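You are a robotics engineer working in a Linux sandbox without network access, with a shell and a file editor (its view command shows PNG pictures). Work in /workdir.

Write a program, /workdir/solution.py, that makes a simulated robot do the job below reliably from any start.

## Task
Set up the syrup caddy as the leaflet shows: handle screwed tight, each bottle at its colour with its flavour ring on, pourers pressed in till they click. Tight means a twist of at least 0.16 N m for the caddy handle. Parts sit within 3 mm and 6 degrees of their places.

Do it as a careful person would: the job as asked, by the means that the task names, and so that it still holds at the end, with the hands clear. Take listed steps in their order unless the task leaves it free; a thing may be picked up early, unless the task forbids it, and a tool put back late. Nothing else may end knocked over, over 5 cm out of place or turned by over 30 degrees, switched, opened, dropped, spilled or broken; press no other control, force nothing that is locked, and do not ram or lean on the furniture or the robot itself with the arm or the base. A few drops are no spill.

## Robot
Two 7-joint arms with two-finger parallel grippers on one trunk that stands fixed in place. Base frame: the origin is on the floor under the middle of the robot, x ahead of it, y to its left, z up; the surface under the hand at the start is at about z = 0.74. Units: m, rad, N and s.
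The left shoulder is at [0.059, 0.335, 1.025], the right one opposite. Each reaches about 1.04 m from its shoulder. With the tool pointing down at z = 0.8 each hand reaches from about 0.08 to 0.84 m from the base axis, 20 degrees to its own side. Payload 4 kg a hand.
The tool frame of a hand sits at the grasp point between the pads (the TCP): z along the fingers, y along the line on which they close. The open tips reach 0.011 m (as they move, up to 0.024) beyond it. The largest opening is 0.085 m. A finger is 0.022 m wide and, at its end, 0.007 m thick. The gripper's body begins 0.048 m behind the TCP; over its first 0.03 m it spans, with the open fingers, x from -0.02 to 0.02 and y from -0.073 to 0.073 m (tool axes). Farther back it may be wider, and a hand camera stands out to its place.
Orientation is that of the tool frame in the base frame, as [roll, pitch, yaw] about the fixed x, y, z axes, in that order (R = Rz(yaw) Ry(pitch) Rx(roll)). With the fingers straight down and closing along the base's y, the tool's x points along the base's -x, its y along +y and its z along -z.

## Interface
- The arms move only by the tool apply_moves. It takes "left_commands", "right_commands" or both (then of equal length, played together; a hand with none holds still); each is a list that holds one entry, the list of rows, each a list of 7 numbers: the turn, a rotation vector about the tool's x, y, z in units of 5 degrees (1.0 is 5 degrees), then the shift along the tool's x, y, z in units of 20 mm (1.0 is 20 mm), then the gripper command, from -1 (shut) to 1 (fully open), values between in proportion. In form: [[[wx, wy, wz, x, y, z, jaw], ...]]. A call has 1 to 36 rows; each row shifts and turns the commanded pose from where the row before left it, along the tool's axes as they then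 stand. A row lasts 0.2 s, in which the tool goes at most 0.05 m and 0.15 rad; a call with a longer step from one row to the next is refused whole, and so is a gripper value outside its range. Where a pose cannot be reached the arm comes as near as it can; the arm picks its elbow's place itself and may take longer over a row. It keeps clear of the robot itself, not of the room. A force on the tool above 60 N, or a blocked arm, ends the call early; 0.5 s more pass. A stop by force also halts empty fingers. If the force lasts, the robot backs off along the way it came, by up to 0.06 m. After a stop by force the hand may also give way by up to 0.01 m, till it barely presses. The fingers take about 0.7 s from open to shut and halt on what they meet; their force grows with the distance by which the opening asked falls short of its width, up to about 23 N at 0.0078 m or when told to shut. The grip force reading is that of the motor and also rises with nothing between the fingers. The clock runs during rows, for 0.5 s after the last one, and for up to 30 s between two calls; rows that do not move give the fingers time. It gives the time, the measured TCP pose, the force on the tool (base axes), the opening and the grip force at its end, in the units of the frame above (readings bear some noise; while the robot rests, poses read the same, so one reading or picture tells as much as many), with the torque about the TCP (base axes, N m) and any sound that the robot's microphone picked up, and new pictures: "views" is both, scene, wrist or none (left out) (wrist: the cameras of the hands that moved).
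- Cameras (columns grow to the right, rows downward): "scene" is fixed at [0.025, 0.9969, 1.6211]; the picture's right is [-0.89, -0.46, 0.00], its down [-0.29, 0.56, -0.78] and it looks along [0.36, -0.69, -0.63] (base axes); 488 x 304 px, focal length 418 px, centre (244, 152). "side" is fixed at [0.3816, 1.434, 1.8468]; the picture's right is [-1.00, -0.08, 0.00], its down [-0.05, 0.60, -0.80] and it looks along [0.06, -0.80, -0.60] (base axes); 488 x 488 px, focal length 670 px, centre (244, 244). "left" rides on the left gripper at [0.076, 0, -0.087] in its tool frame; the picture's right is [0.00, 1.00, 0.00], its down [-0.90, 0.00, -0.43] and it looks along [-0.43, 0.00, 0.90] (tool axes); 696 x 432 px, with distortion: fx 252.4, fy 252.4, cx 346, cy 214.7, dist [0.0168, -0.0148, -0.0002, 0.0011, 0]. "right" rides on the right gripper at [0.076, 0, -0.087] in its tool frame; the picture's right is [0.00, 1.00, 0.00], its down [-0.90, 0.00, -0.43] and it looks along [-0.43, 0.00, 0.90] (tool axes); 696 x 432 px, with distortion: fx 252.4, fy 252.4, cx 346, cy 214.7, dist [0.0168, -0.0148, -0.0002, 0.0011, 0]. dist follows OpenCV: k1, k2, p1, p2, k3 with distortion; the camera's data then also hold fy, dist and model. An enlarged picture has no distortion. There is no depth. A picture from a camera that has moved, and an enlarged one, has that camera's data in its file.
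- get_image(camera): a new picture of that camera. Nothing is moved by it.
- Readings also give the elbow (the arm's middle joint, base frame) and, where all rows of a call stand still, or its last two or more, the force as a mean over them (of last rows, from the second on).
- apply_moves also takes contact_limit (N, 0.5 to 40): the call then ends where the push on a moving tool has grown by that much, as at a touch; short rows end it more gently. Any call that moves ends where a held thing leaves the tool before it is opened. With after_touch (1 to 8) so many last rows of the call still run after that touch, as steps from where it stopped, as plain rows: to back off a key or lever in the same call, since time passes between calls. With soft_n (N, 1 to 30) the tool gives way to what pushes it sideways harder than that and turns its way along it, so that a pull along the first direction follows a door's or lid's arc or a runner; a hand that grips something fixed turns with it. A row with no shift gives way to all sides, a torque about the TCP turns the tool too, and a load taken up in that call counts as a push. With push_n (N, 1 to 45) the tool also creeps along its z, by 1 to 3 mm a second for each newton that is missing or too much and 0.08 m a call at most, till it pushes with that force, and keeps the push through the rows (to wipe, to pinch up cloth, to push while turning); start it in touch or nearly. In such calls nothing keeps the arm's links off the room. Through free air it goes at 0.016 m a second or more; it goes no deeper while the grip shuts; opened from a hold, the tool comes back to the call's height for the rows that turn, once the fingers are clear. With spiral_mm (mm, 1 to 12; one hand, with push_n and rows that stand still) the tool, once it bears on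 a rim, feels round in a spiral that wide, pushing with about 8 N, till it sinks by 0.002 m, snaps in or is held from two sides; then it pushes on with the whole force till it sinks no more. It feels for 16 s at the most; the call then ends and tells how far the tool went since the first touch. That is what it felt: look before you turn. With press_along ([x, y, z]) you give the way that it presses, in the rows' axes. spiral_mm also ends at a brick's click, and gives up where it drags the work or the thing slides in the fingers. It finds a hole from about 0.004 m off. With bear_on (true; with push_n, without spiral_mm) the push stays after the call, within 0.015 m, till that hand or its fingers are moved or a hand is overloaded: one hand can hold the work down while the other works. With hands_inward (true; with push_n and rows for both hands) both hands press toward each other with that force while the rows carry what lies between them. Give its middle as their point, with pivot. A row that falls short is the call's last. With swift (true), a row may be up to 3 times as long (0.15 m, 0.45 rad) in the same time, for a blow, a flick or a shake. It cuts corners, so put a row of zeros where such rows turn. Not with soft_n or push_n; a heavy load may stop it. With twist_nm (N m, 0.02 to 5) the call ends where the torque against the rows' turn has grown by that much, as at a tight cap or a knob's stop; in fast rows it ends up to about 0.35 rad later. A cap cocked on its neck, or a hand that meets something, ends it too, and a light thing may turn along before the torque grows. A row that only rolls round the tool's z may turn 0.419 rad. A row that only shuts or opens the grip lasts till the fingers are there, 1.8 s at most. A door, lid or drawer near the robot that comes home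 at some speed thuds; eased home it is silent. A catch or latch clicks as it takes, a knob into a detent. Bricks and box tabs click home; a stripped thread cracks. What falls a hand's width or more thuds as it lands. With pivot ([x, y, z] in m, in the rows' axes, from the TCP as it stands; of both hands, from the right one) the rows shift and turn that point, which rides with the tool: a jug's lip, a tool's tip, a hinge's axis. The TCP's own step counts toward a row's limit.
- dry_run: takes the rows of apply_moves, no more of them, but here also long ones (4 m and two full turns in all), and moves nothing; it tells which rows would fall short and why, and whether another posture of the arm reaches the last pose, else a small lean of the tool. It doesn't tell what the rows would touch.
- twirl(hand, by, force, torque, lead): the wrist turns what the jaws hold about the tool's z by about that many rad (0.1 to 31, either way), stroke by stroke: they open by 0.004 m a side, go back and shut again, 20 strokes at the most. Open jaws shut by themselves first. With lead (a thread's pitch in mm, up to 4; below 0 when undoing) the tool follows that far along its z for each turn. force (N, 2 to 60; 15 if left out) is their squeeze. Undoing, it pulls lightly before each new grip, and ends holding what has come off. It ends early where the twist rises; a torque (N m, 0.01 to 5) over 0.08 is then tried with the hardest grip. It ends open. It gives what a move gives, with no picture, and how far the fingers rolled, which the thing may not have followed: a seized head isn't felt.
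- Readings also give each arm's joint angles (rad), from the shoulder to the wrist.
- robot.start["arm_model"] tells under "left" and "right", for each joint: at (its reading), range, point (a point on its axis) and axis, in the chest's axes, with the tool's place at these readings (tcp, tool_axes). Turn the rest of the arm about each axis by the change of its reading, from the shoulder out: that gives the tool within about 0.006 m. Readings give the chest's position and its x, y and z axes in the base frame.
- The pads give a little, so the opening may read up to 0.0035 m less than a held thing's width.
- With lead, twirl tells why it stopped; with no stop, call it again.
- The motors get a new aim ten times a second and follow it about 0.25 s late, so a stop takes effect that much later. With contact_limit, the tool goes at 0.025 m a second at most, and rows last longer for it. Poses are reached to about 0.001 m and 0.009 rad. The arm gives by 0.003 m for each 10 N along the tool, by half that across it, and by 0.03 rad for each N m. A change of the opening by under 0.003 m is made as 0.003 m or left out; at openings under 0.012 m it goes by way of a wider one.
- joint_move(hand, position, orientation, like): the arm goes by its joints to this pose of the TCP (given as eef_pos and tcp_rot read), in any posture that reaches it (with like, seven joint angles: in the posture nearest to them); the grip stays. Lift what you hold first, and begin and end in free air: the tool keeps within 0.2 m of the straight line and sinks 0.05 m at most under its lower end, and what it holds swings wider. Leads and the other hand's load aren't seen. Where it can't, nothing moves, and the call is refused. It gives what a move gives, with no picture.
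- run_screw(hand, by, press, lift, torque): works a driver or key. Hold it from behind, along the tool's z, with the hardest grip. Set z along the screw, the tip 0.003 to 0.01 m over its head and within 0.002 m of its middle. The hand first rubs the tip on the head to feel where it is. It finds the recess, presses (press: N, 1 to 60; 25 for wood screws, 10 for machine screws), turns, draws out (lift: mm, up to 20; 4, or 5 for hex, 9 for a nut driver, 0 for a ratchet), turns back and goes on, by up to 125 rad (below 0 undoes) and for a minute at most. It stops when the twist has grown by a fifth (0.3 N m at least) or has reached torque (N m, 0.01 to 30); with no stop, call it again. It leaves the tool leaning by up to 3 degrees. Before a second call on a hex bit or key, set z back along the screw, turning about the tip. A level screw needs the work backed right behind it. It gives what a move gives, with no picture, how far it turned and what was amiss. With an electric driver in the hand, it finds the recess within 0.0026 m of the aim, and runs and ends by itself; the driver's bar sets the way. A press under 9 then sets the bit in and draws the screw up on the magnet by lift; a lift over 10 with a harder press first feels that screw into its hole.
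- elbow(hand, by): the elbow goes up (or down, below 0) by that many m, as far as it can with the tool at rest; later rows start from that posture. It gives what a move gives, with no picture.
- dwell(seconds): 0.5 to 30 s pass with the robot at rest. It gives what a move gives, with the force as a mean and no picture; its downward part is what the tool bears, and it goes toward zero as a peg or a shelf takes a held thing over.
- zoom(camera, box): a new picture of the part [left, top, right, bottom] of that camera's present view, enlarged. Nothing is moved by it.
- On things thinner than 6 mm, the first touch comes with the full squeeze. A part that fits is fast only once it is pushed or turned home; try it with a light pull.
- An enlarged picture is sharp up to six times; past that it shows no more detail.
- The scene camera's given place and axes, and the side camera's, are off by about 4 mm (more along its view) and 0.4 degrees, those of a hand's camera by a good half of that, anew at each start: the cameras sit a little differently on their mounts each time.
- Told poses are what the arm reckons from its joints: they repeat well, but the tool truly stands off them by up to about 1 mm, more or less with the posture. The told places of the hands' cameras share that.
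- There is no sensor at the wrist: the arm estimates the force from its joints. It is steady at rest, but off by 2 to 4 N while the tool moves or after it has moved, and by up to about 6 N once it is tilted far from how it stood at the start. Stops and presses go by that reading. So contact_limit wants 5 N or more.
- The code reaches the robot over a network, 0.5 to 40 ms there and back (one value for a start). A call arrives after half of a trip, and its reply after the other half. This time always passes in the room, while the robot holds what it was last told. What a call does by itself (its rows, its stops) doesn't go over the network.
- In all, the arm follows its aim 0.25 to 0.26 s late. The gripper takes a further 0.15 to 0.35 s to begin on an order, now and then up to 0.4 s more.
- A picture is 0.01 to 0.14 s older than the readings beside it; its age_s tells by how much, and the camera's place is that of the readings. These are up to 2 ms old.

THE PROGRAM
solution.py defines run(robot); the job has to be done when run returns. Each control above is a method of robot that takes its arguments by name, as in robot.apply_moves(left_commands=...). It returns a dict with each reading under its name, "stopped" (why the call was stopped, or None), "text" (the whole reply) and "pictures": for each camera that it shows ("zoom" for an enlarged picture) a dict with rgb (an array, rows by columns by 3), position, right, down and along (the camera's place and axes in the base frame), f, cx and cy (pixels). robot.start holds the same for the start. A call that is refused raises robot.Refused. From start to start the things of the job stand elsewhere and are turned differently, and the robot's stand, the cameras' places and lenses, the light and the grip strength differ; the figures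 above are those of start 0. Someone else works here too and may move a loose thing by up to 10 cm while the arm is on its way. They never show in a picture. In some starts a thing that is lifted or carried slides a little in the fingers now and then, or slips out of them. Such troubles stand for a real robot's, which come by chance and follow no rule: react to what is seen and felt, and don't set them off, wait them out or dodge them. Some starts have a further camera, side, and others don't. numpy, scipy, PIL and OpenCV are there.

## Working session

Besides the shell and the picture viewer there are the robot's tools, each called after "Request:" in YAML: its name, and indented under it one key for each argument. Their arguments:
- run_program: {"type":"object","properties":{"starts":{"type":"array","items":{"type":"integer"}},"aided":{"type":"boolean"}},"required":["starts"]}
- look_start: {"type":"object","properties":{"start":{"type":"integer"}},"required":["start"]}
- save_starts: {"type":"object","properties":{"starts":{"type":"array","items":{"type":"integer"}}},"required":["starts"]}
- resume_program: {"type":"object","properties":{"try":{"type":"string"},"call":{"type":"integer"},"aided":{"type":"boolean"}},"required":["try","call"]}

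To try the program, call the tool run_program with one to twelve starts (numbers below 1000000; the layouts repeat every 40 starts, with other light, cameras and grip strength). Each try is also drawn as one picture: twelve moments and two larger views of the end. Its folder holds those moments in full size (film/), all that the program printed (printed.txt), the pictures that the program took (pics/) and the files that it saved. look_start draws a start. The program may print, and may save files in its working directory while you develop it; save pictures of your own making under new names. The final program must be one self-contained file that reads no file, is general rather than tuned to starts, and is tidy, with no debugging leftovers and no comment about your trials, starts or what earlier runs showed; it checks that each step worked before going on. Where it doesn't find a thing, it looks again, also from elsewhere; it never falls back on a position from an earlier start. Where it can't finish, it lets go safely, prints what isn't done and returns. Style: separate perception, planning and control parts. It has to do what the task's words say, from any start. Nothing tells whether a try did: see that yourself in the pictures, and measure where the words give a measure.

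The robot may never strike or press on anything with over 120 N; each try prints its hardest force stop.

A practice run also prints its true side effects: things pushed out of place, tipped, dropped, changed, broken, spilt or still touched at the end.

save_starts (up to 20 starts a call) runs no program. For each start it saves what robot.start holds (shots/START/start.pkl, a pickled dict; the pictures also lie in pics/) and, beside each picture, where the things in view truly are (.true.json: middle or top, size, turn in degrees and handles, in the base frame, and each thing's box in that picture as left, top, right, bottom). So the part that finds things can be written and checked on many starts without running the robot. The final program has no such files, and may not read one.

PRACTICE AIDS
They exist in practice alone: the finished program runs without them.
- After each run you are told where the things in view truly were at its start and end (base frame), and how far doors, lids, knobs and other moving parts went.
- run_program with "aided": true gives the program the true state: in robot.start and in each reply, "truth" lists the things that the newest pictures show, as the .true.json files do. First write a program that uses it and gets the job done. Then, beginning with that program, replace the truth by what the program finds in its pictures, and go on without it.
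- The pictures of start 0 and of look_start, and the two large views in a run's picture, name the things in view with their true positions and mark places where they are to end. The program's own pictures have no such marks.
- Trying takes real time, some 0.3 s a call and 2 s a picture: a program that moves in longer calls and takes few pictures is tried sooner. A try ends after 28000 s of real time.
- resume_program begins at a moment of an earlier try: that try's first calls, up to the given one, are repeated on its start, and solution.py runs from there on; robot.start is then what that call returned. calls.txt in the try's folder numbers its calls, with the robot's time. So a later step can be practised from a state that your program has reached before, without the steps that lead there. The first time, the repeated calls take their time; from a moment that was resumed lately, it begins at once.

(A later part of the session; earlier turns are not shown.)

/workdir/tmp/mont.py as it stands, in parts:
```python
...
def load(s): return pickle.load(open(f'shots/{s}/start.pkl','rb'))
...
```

View /workdir/tmp/s0.png

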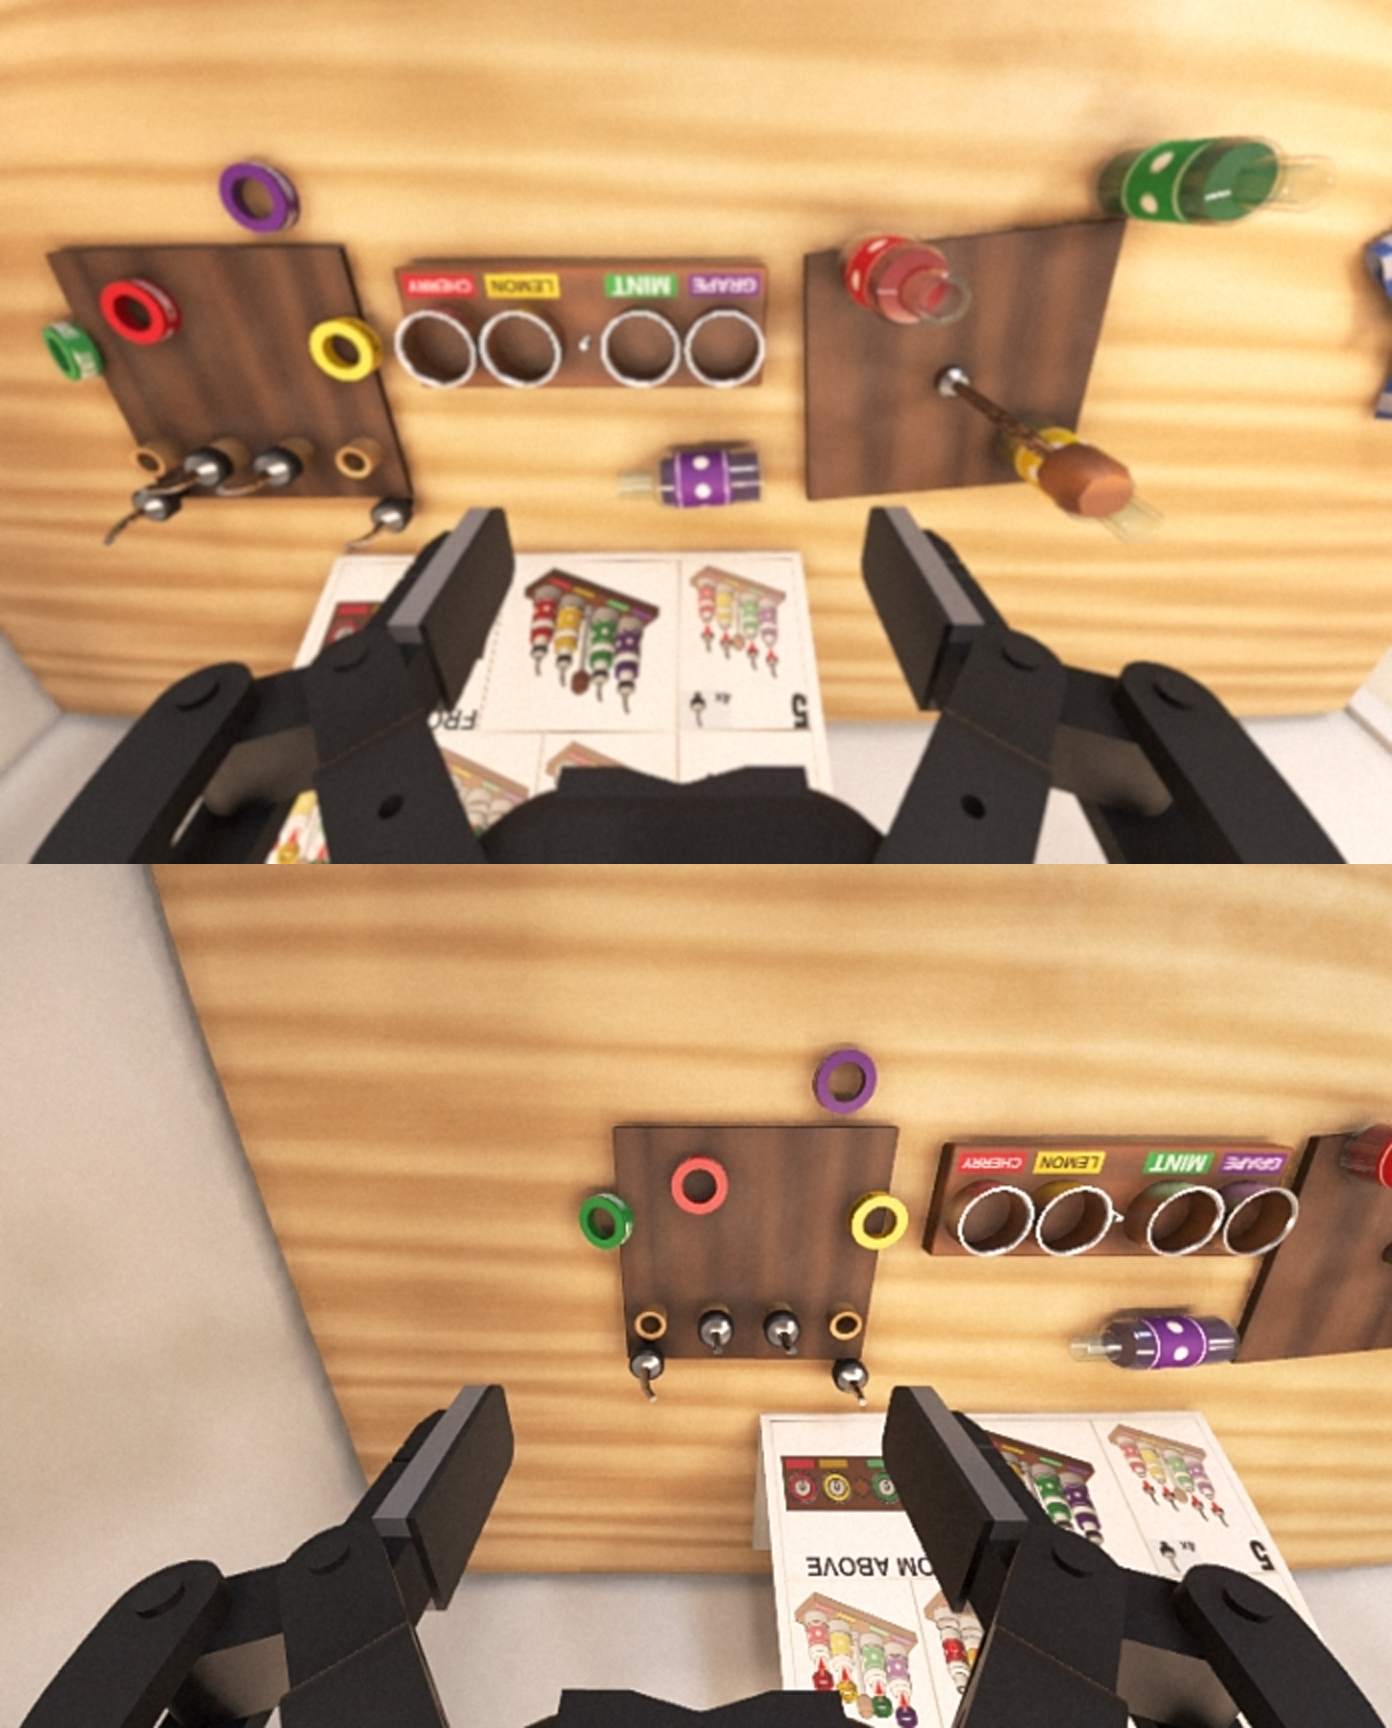

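View /workdir/tmp/s0b.png

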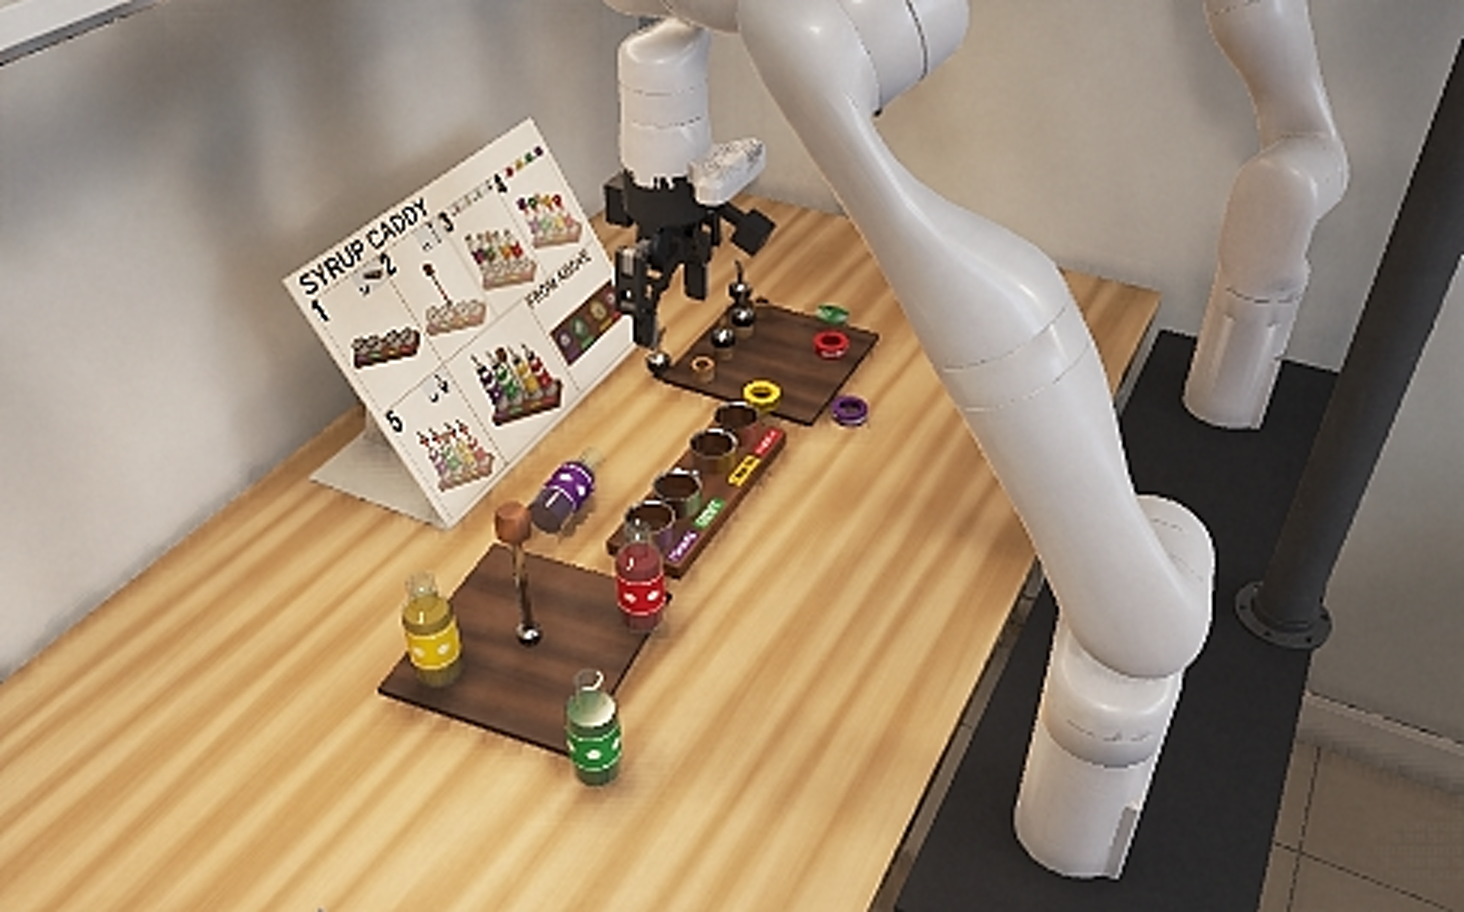

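```bash
cd /workdir; cat > tmp/truth.py <<'E'
import json,glob,pickle
def truth(s):
    out={}
    res=[]
    for f in sorted(glob.glob(f'/workdir/shots/{s}/pics/*.true.json')):
        for t in json.load(open(f))['things']:
            k=(t['name'],tuple(t['centre']) if 'centre' in t else None)
            if k not in out:
                out[k]=t
    return sorted(out.values(),key=lambda t:t['name'])
if __name__=='__main__':
    for s in range(40):
        d=pickle.load(open(f'/workdir/shots/{s}/start.pkl','rb'))
        print('==',s,list(d['pictures']),d['left_eef_pos'],d['right_eef_pos'],d['chest position'])
        for t in truth(s):
            print('   %-22s'%t['name'],t['centre'],t['size'],t['yaw'],t['tilt'],t['foot_top_z'],{k:v for k,v in t.items() if k not in('name','centre','size','yaw','tilt','foot_top_z','box')} or '')
E
python3 tmp/truth.py > tmp/truth.txt; head -150 tmp/truth.txt
```

```text
== 0 ['scene', 'right', 'left', 'side'] [0.5149, 0.1735, 1.0215] [0.5003, -0.2124, 1.0566] [0.0001, -0.0001, 1.0249]
   bottle board           [0.569, 0.366, 0.752] [0.21, 0.2, 0.025] -84.0 0 [0.74, 0.765] 
   caddy handle           [0.569, 0.366, 0.831] [0.032, 0.032, 0.16] -84.0 0 [0.751, 0.911] 
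   cherry flavour ring    [0.515, -0.209, 0.758] [0.041, 0.041, 0.015] 96.0 0 [0.751, 0.766] 
   cherry syrup bottle    [0.488, 0.294, 0.809] [0.044, 0.044, 0.116] 33.0 0 [0.751, 0.867] 
   grape flavour ring     [0.445, -0.107, 0.747] [0.041, 0.041, 0.015] 112.0 0 [0.74, 0.755] 
   grape syrup bottle     [0.651, 0.173, 0.762] [0.044, 0.044, 0.116] 4.0 90 [0.731, 0.793] 
   lemon flavour ring     [0.543, -0.072, 0.758] [0.041, 0.041, 0.015] 86.0 0 [0.751, 0.766] 
   lemon syrup bottle     [0.62, 0.437, 0.809] [0.044, 0.044, 0.116] -84.0 0 [0.751, 0.867] 
   mint flavour ring      [0.545, -0.281, 0.755] [0.041, 0.041, 0.015] 24.0 24 [0.737, 0.773] 
   mint syrup bottle      [0.437, 0.458, 0.798] [0.044, 0.044, 0.116] 122.0 0 [0.74, 0.856] 
   pourer                 [0.684, -0.075, 0.776] [0.03, 0.03, 0.072] -61.0 0 [0.74, 0.812] 
   pourer                 [0.63, -0.141, 0.788] [0.03, 0.03, 0.072] -90.0 0 [0.752, 0.824] 
   pourer                 [0.63, -0.195, 0.788] [0.03, 0.03, 0.072] -90.0 0 [0.752, 0.824] 
   pourer                 [0.664, -0.253, 0.787] [0.03, 0.03, 0.072] 171.0 0 [0.751, 0.823] 
   pourer board           [0.575, -0.168, 0.754] [0.21, 0.2, 0.029] -90.0 0 [0.74, 0.769] 
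   syrup caddy            [0.53, 0.1, 0.762] [0.252, 0.086, 0.044] -90.0 0 [0.74, 0.784] 
== 1 ['scene', 'right', 'left', 'side'] [0.4706, 0.2719, 1.0909] [0.4491, -0.0996, 1.0449] [-0.0001, -0.0, 1.0248]
   bottle board           [0.679, 0.423, 0.752] [0.21, 0.2, 0.025] -89.0 0 [0.74, 0.765] 
   caddy handle           [0.679, 0.423, 0.831] [0.032, 0.032, 0.16] -89.0 0 [0.751, 0.911] 
   cherry flavour ring    [0.594, -0.107, 0.758] [0.041, 0.041, 0.015] -173.0 0 [0.751, 0.766] 
   cherry syrup bottle    [0.535, 0.379, 0.798] [0.044, 0.044, 0.116] 116.0 0 [0.74, 0.856] 
   grape flavour ring     [0.517, -0.075, 0.747] [0.041, 0.041, 0.015] 30.0 0 [0.74, 0.755] 
   grape syrup bottle     [0.747, 0.33, 0.809] [0.044, 0.044, 0.116] 9.0 0 [0.751, 0.867] 
   lemon flavour ring     [0.666, -0.028, 0.758] [0.041, 0.041, 0.015] -97.0 0 [0.751, 0.766] 
   lemon syrup bottle     [0.736, 0.49, 0.809] [0.044, 0.044, 0.116] -89.0 0 [0.751, 0.867] 
   mint flavour ring      [0.65, -0.268, 0.747] [0.041, 0.041, 0.015] -105.0 0 [0.74, 0.755] 
   mint syrup bottle      [0.599, 0.47, 0.809] [0.044, 0.044, 0.116] -165.0 0 [0.751, 0.867] 
   pourer                 [0.76, -0.024, 0.787] [0.03, 0.03, 0.072] 66.0 4 [0.75, 0.825] 
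   pourer                 [0.736, -0.091, 0.788] [0.03, 0.03, 0.072] -97.0 0 [0.752, 0.824] 
   pourer                 [0.729, -0.145, 0.788] [0.03, 0.03, 0.072] -97.0 0 [0.752, 0.824] 
   pourer                 [0.765, -0.202, 0.787] [0.03, 0.03, 0.072] 53.0 0 [0.751, 0.823] 
   pourer board           [0.678, -0.111, 0.754] [0.21, 0.2, 0.029] -97.0 0 [0.74, 0.769] 
   syrup caddy            [0.63, 0.15, 0.762] [0.252, 0.086, 0.044] -90.0 0 [0.74, 0.784] 
== 2 ['scene', 'right', 'left', 'side'] [0.514, 0.1776, 0.9837] [0.4893, -0.2362, 1.0627] [-0.0001, 0.0001, 1.0247]
   bottle board           [0.552, 0.374, 0.752] [0.21, 0.2, 0.025] -84.0 0 [0.74, 0.765] 
   caddy handle           [0.552, 0.374, 0.831] [0.032, 0.032, 0.16] -84.0 0 [0.751, 0.911] 
   cherry flavour ring    [0.507, -0.195, 0.758] [0.041, 0.041, 0.015] -88.0 0 [0.751, 0.766] 
   cherry syrup bottle    [0.385, 0.277, 0.762] [0.044, 0.044, 0.116] 94.0 90 [0.732, 0.792] 
   grape flavour ring     [0.505, -0.141, 0.758] [0.041, 0.041, 0.015] -88.0 0 [0.751, 0.766] 
   grape syrup bottle     [0.632, 0.206, 0.762] [0.044, 0.044, 0.116] 4.0 90 [0.732, 0.792] 
   lemon flavour ring     [0.553, -0.085, 0.758] [0.041, 0.041, 0.015] -88.0 0 [0.751, 0.766] 
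   lemon syrup bottle     [0.602, 0.446, 0.809] [0.044, 0.044, 0.116] -84.0 0 [0.751, 0.867] 
   mint flavour ring      [0.533, -0.292, 0.753] [0.041, 0.041, 0.015] -127.0 16 [0.738, 0.768] 
   mint syrup bottle      [0.377, 0.518, 0.762] [0.044, 0.044, 0.116] 52.0 90 [0.737, 0.787] 
   pourer                 [0.63, -0.083, 0.788] [0.03, 0.03, 0.072] -88.0 0 [0.752, 0.824] 
   pourer                 [0.756, -0.198, 0.755] [0.03, 0.03, 0.072] 106.0 90 [0.734, 0.776] 
   pourer                 [0.718, -0.229, 0.776] [0.03, 0.03, 0.072] 144.0 0 [0.74, 0.812] 
   pourer                 [0.684, -0.323, 0.776] [0.03, 0.03, 0.072] 29.0 0 [0.74, 0.812] 
   pourer board           [0.578, -0.166, 0.754] [0.21, 0.2, 0.029] -88.0 0 [0.74, 0.769] 
   syrup caddy            [0.53, 0.1, 0.762] [0.252, 0.086, 0.044] -90.0 0 [0.74, 0.784] 
== 3 ['scene', 'right', 'left', 'side'] [0.4978, 0.2185, 0.9966] [0.4841, -0.2488, 1.0294] [0.0001, -0.0, 1.0248]
   bottle board           [0.629, 0.315, 0.752] [0.21, 0.2, 0.025] -91.0 0 [0.74, 0.765] 
   caddy handle           [0.629, 0.315, 0.831] [0.032, 0.032, 0.16] -91.0 0 [0.751, 0.911] 
   cherry flavour ring    [0.492, -0.272, 0.747] [0.041, 0.041, 0.015] -49.0 0 [0.74, 0.755] 
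   cherry syrup bottle    [0.458, 0.233, 0.798] [0.044, 0.044, 0.116] -174.0 0 [0.74, 0.856] 
   grape flavour ring     [0.534, -0.199, 0.758] [0.041, 0.041, 0.015] -135.0 0 [0.751, 0.766] 
   grape syrup bottle     [0.686, 0.248, 0.809] [0.044, 0.044, 0.116] -91.0 0 [0.751, 0.867] 
   lemon flavour ring     [0.584, -0.122, 0.758] [0.041, 0.041, 0.015] 2.0 0 [0.751, 0.766] 
   lemon syrup bottle     [0.688, 0.38, 0.809] [0.044, 0.044, 0.116] -91.0 0 [0.751, 0.867] 
   mint flavour ring      [0.633, -0.382, 0.747] [0.041, 0.041, 0.015] -74.0 0 [0.74, 0.755] 
   mint syrup bottle      [0.543, 0.42, 0.809] [0.044, 0.044, 0.116] -85.0 0 [0.751, 0.867] 
   pourer                 [0.713, -0.05, 0.755] [0.03, 0.03, 0.072] 179.0 90 [0.737, 0.772] 
   pourer                 [0.713, -0.2, 0.787] [0.03, 0.03, 0.072] 150.0 0 [0.751, 0.823] 
   pourer                 [0.718, -0.3, 0.787] [0.03, 0.03, 0.072] -48.0 0 [0.751, 0.823] 
   pourer                 [0.72, -0.366, 0.776] [0.03, 0.03, 0.072] -47.0 0 [0.74, 0.812] 
   pourer board           [0.625, -0.218, 0.754] [0.21, 0.2, 0.029] -90.0 0 [0.74, 0.769] 
   syrup caddy            [0.58, 0.05, 0.762] [0.252, 0.086, 0.044] -90.0 0 [0.74, 0.784] 
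== 4 ['scene', 'right', 'left', 'side'] [0.4389, 0.1368, 1.0838] [0.4948, -0.3083, 1.0297] [0.0001, -0.0, 1.0247]
   bottle board           [0.625, 0.318, 0.752] [0.21, 0.2, 0.025] -90.0 0 [0.74, 0.765] 
   caddy handle           [0.625, 0.318, 0.831] [0.032, 0.032, 0.16] -90.0 0 [0.751, 0.911] 
   cherry flavour ring    [0.551, -0.226, 0.758] [0.041, 0.041, 0.015] 140.0 0 [0.751, 0.766] 
   cherry syrup bottle    [0.488, 0.226, 0.798] [0.044, 0.044, 0.116] -153.0 0 [0.74, 0.856] 
   grape flavour ring     [0.468, -0.202, 0.747] [0.041, 0.041, 0.015] -66.0 0 [0.74, 0.755] 
   grape syrup bottle     [0.711, 0.224, 0.809] [0.044, 0.044, 0.116] 137.0 0 [0.751, 0.867] 
   lemon flavour ring     [0.577, -0.126, 0.758] [0.041, 0.041, 0.015] -137.0 0 [0.751, 0.766] 
   lemon syrup bottle     [0.683, 0.384, 0.809] [0.044, 0.044, 0.116] -90.0 0 [0.751, 0.867] 
   mint flavour ring      [0.571, -0.394, 0.747] [0.041, 0.041, 0.015] 41.0 0 [0.74, 0.755] 
   mint syrup bottle      [0.469, 0.501, 0.762] [0.044, 0.044, 0.116] 37.0 90 [0.732, 0.793] 
   pourer                 [0.7, -0.152, 0.788] [0.03, 0.03, 0.072] -95.0 0 [0.752, 0.824] 
   pourer                 [0.696, -0.206, 0.788] [0.03, 0.03, 0.072] -95.0 0 [0.752, 0.824] 
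   pourer                 [0.691, -0.26, 0.788] [0.03, 0.03, 0.072] -95.0 0 [0.752, 0.824] 
   pourer                 [0.811, -0.338, 0.755] [0.03, 0.03, 0.072] 88.0 90 [0.737, 0.773] 
   pourer board           [0.638, -0.228, 0.754] [0.21, 0.2, 0.029] -95.0 0 [0.74, 0.769] 
   syrup caddy            [0.58, 0.05, 0.762] [0.252, 0.086, 0.044] -90.0 0 [0.74, 0.784] 
== 5 ['scene', 'right', 'left', 'side'] [0.5116, 0.1828, 0.9834] [0.5053, -0.2009, 1.0412] [0.0, 0.0, 1.0248]
   bottle board           [0.633, 0.388, 0.752] [0.21, 0.2, 0.025] -89.0 0 [0.74, 0.765] 
   caddy handle           [0.633, 0.388, 0.831] [0.032, 0.032, 0.16] -89.0 0 [0.751, 0.911] 
   cherry flavour ring    [0.491, -0.168, 0.747] [0.041, 0.041, 0.015] -125.0 0 [0.74, 0.755] 
   cherry syrup bottle    [0.455, 0.322, 0.762] [0.044, 0.044, 0.116] -90.0 90 [0.732, 0.792] 
   grape flavour ring     [0.557, -0.137, 0.758] [0.041, 0.041, 0.015] -88.0 0 [0.751, 0.766] 
   grape syrup bottle     [0.724, 0.304, 0.809] [0.044, 0.044, 0.116] 149.0 0 [0.751, 0.867] 
   lemon flavour ring     [0.605, -0.082, 0.758] [0.041, 0.041, 0.015] -88.0 0 [0.751, 0.766] 
   lemon syrup bottle     [0.69, 0.455, 0.809] [0.044, 0.044, 0.116] -89.0 0 [0.751, 0.867] 
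   mint flavour ring      [0.632, -0.21, 0.758] [0.041, 0.041, 0.015] 110.0 0 [0.751, 0.766] 
   mint syrup bottle      [0.487, 0.47, 0.798] [0.044, 0.044, 0.116] 114.0 0 [0.74, 0.856] 
   pourer                 [0.716, -0.065, 0.787] [0.03, 0.03, 0.072] 41.0 0 [0.751, 0.823] 
   pourer                 [0.737, -0.118, 0.776] [0.03, 0.03, 0.072] -33.0 0 [0.74, 0.812] 
   pourer                 [0.685, -0.187, 0.788] [0.03, 0.03, 0.072] -88.0 0 [0.752, 0.824] 
   pourer                 [0.669, -0.332, 0.776] [0.03, 0.03, 0.072] -145.0 0 [0.74, 0.812] 
   pourer board           [0.629, -0.162, 0.754] [0.21, 0.2, 0.029] -88.0 0 [0.74, 0.769] 
   syrup caddy            [0.58, 0.1, 0.762] [0.252, 0.086, 0.044] -90.0 0 [0.74, 0.784] 
== 6 ['scene', 'right', 'left', 'side'] [0.5336, 0.103, 0.992] [0.4257, -0.3387, 1.0736] [0.0, -0.0002, 1.0248]
   bottle board           [0.607, 0.25, 0.752] [0.21, 0.2, 0.025] -89.0 0 [0.74, 0.765] 
   caddy handle           [0.607, 0.25, 0.831] [0.032, 0.032, 0.16] -89.0 0 [0.751, 0.911] 
   cherry flavour ring    [0.584, -0.324, 0.758] [0.041, 0.041, 0.015] -102.0 0 [0.751, 0.766] 
   cherry syrup bottle    [0.521, 0.187, 0.809] [0.044, 0.044, 0.116] -175.0 0 [0.751, 0.867] 
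   grape flavour ring     [0.476, -0.291, 0.747] [0.041, 0.041, 0.015] 115.0 0 [0.74, 0.755] 
   grape syrup bottle     [0.667, 0.227, 0.809] [0.044, 0.044, 0.116] -84.0 0 [0.751, 0.867] 
   lemon flavour ring     [0.604, -0.25, 0.758] [0.041, 0.041, 0.015] -90.0 0 [0.751, 0.766] 
   lemon syrup bottle     [0.663, 0.317, 0.809] [0.044, 0.044, 0.116] -89.0 0 [0.751, 0.867] 
   mint flavour ring      [0.603, -0.412, 0.758] [0.041, 0.041, 0.015] -90.0 0 [0.751, 0.766] 
   mint syrup bottle      [0.51, 0.296, 0.809] [0.044, 0.044, 0.116] -56.0 0 [0.751, 0.867] 
   pourer                 [0.681, -0.251, 0.788] [0.03, 0.03, 0.072] -90.0 0 [0.752, 0.824] 
   pourer                 [0.681, -0.305, 0.788] [0.03, 0.03, 0.072] -90.0 0 [0.752, 0.824] 
   pourer                 [0.705, -0.351, 0.787] [0.03, 0.03, 0.072] 8.0 3 [0.75, 0.824] 
   pourer                 [0.621, -0.474, 0.776] [0.03, 0.03, 0.072] -22.0 0 [0.74, 0.812] 
   syrup caddy            [0.58, -0.05, 0.762] [0.252, 0.086, 0.044] -90.0 0 [0.74, 0.784] 
   syrup caddy leaflet    [0.842, -0.063, 0.873] [0.42, 0.193, 0.265] -90.0 0 [0.74, 1.005] 
== 7 ['scene', 'right', 'left', 'side'] [0.4777, 0.2593, 1.0372] [0.4986, -0.2175, 1.0332] [0.0, -0.0001, 1.0247]
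   bottle board           [0.576, 0.373, 0.752] [0.21, 0.2, 0.025] -89.0 0 [0.74, 0.765] 
   caddy handle           [0.576, 0.373, 0.831] [0.032, 0.032, 0.16] -89.0 0 [0.751, 0.911] 
   cherry flavour ring    [0.492, -0.228, 0.758] [0.041, 0.041, 0.015] -92.0 0 [0.751, 0.766] 
   cherry syrup bottle    [0.432, 0.309, 0.798] [0.044, 0.044, 0.116] -83.0 0 [0.74, 0.856] 
   grape flavour ring     [0.485, -0.142, 0.758] [0.041, 0.041, 0.015] 81.0 0 [0.751, 0.766] 
   grape syrup bottle     [0.662, 0.352, 0.809] [0.044, 0.044, 0.116] -71.0 0 [0.751, 0.867] 
   lemon flavour ring     [0.546, -0.122, 0.758] [0.041, 0.041, 0.015] -92.0 0 [0.751, 0.766] 
   lemon syrup bottle     [0.633, 0.44, 0.809] [0.044, 0.044, 0.116] -89.0 0 [0.751, 0.867] 
   mint flavour ring      [0.52, -0.302, 0.758] [0.041, 0.041, 0.015] -128.0 0 [0.751, 0.766] 
   mint syrup bottle      [0.4, 0.417, 0.762] [0.044, 0.044, 0.116] 90.0 90 [0.732, 0.792] 
   pourer                 [0.606, -0.102, 0.787] [0.03, 0.03, 0.072] -171.0 0 [0.751, 0.823] 
   pourer                 [0.715, -0.154, 0.776] [0.03, 0.03, 0.072] -48.0 0 [0.74, 0.812] 
   pourer                 [0.619, -0.232, 0.788] [0.03, 0.03, 0.072] -92.0 0 [0.752, 0.824] 
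   pourer                 [0.67, -0.295, 0.776] [0.03, 0.03, 0.072] 104.0 0 [0.74, 0.812] 
   pourer board           [0.565, -0.204, 0.754] [0.21, 0.2, 0.029] -92.0 0 [0.74, 0.769] 
   syrup caddy            [0.53, 0.1, 0.762] [0.252, 0.086, 0.044] -90.0 0 [0.74, 0.784] 
== 8 ['scene', 'right', 'left', 'side'] [0.433, 0.1554, 1.0688] [0.4999, -0.2945, 1.0453] [-0.0001, -0.0001, 1.0247]
   bottle board           [0.648, 0.345, 0.752] [0.21, 0.2, 0.025] -89.0 0 [0.74, 0.765] 
   caddy handle           [0.648, 0.345, 0.831] [0.032, 0.032, 0.16] -89.0 0 [0.751, 0.911] 
   cherry flavour ring    [0.585, -0.275, 0.756] [0.041, 0.041, 0.015] 110.0 28 [0.738, 0.774] 
   cherry syrup bottle    [0.524, 0.195, 0.798] [0.044, 0.044, 0.116] -14.0 0 [0.74, 0.856] 
   grape flavour ring     [0.576, -0.206, 0.755] [0.041, 0.041, 0.015] -94.0 26 [0.738, 0.773] 
   grape syrup bottle     [0.732, 0.216, 0.798] [0.044, 0.044, 0.116] 36.0 0 [0.74, 0.856] 
   lemon flavour ring     [0.682, -0.166, 0.758] [0.041, 0.041, 0.015] 92.0 0 [0.751, 0.766] 
   lemon syrup bottle     [0.705, 0.411, 0.809] [0.044, 0.044, 0.116] -89.0 0 [0.751, 0.867] 
   mint flavour ring      [0.692, -0.29, 0.758] [0.041, 0.041, 0.015] -172.0 0 [0.751, 0.766] 
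   mint syrup bottle      [0.581, 0.365, 0.809] [0.044, 0.044, 0.116] -19.0 0 [0.751, 0.867] 
   pourer                 [0.817, -0.13, 0.761] [0.03, 0.03, 0.072] -143.0 67 [0.731, 0.791] 
   pourer                 [0.738, -0.193, 0.788] [0.03, 0.03, 0.072] -84.0 0 [0.752, 0.824] 
   pourer                 [0.812, -0.239, 0.776] [0.03, 0.03, 0.072] -37.0 0 [0.74, 0.812] 
```

```bash
cd /workdir; cat > tmp/mont.py <<'E'
import pickle, numpy as np, cv2, sys
def load(s): return pickle.load(open(f'shots/{s}/start.pkl','rb'))
for b in range(4):
    rows=[]
    for i in range(5):
        r=[]
        for j in range(2):
            s=b*10+i*2+j
            d=load(s)
            im=cv2.resize(d['pictures']['scene']['rgb'],(732,456),interpolation=cv2.INTER_CUBIC)[60:440].copy()
            cv2.putText(im,str(s),(10,30),0,1,(255,0,0),2)
            r.append(im)
        rows.append(np.hstack(r))
    cv2.imwrite(f'tmp/m{b}.png',np.vstack(rows)[:,:,::-1])
E
python3 tmp/mont.py
```

```text
(no output)
```

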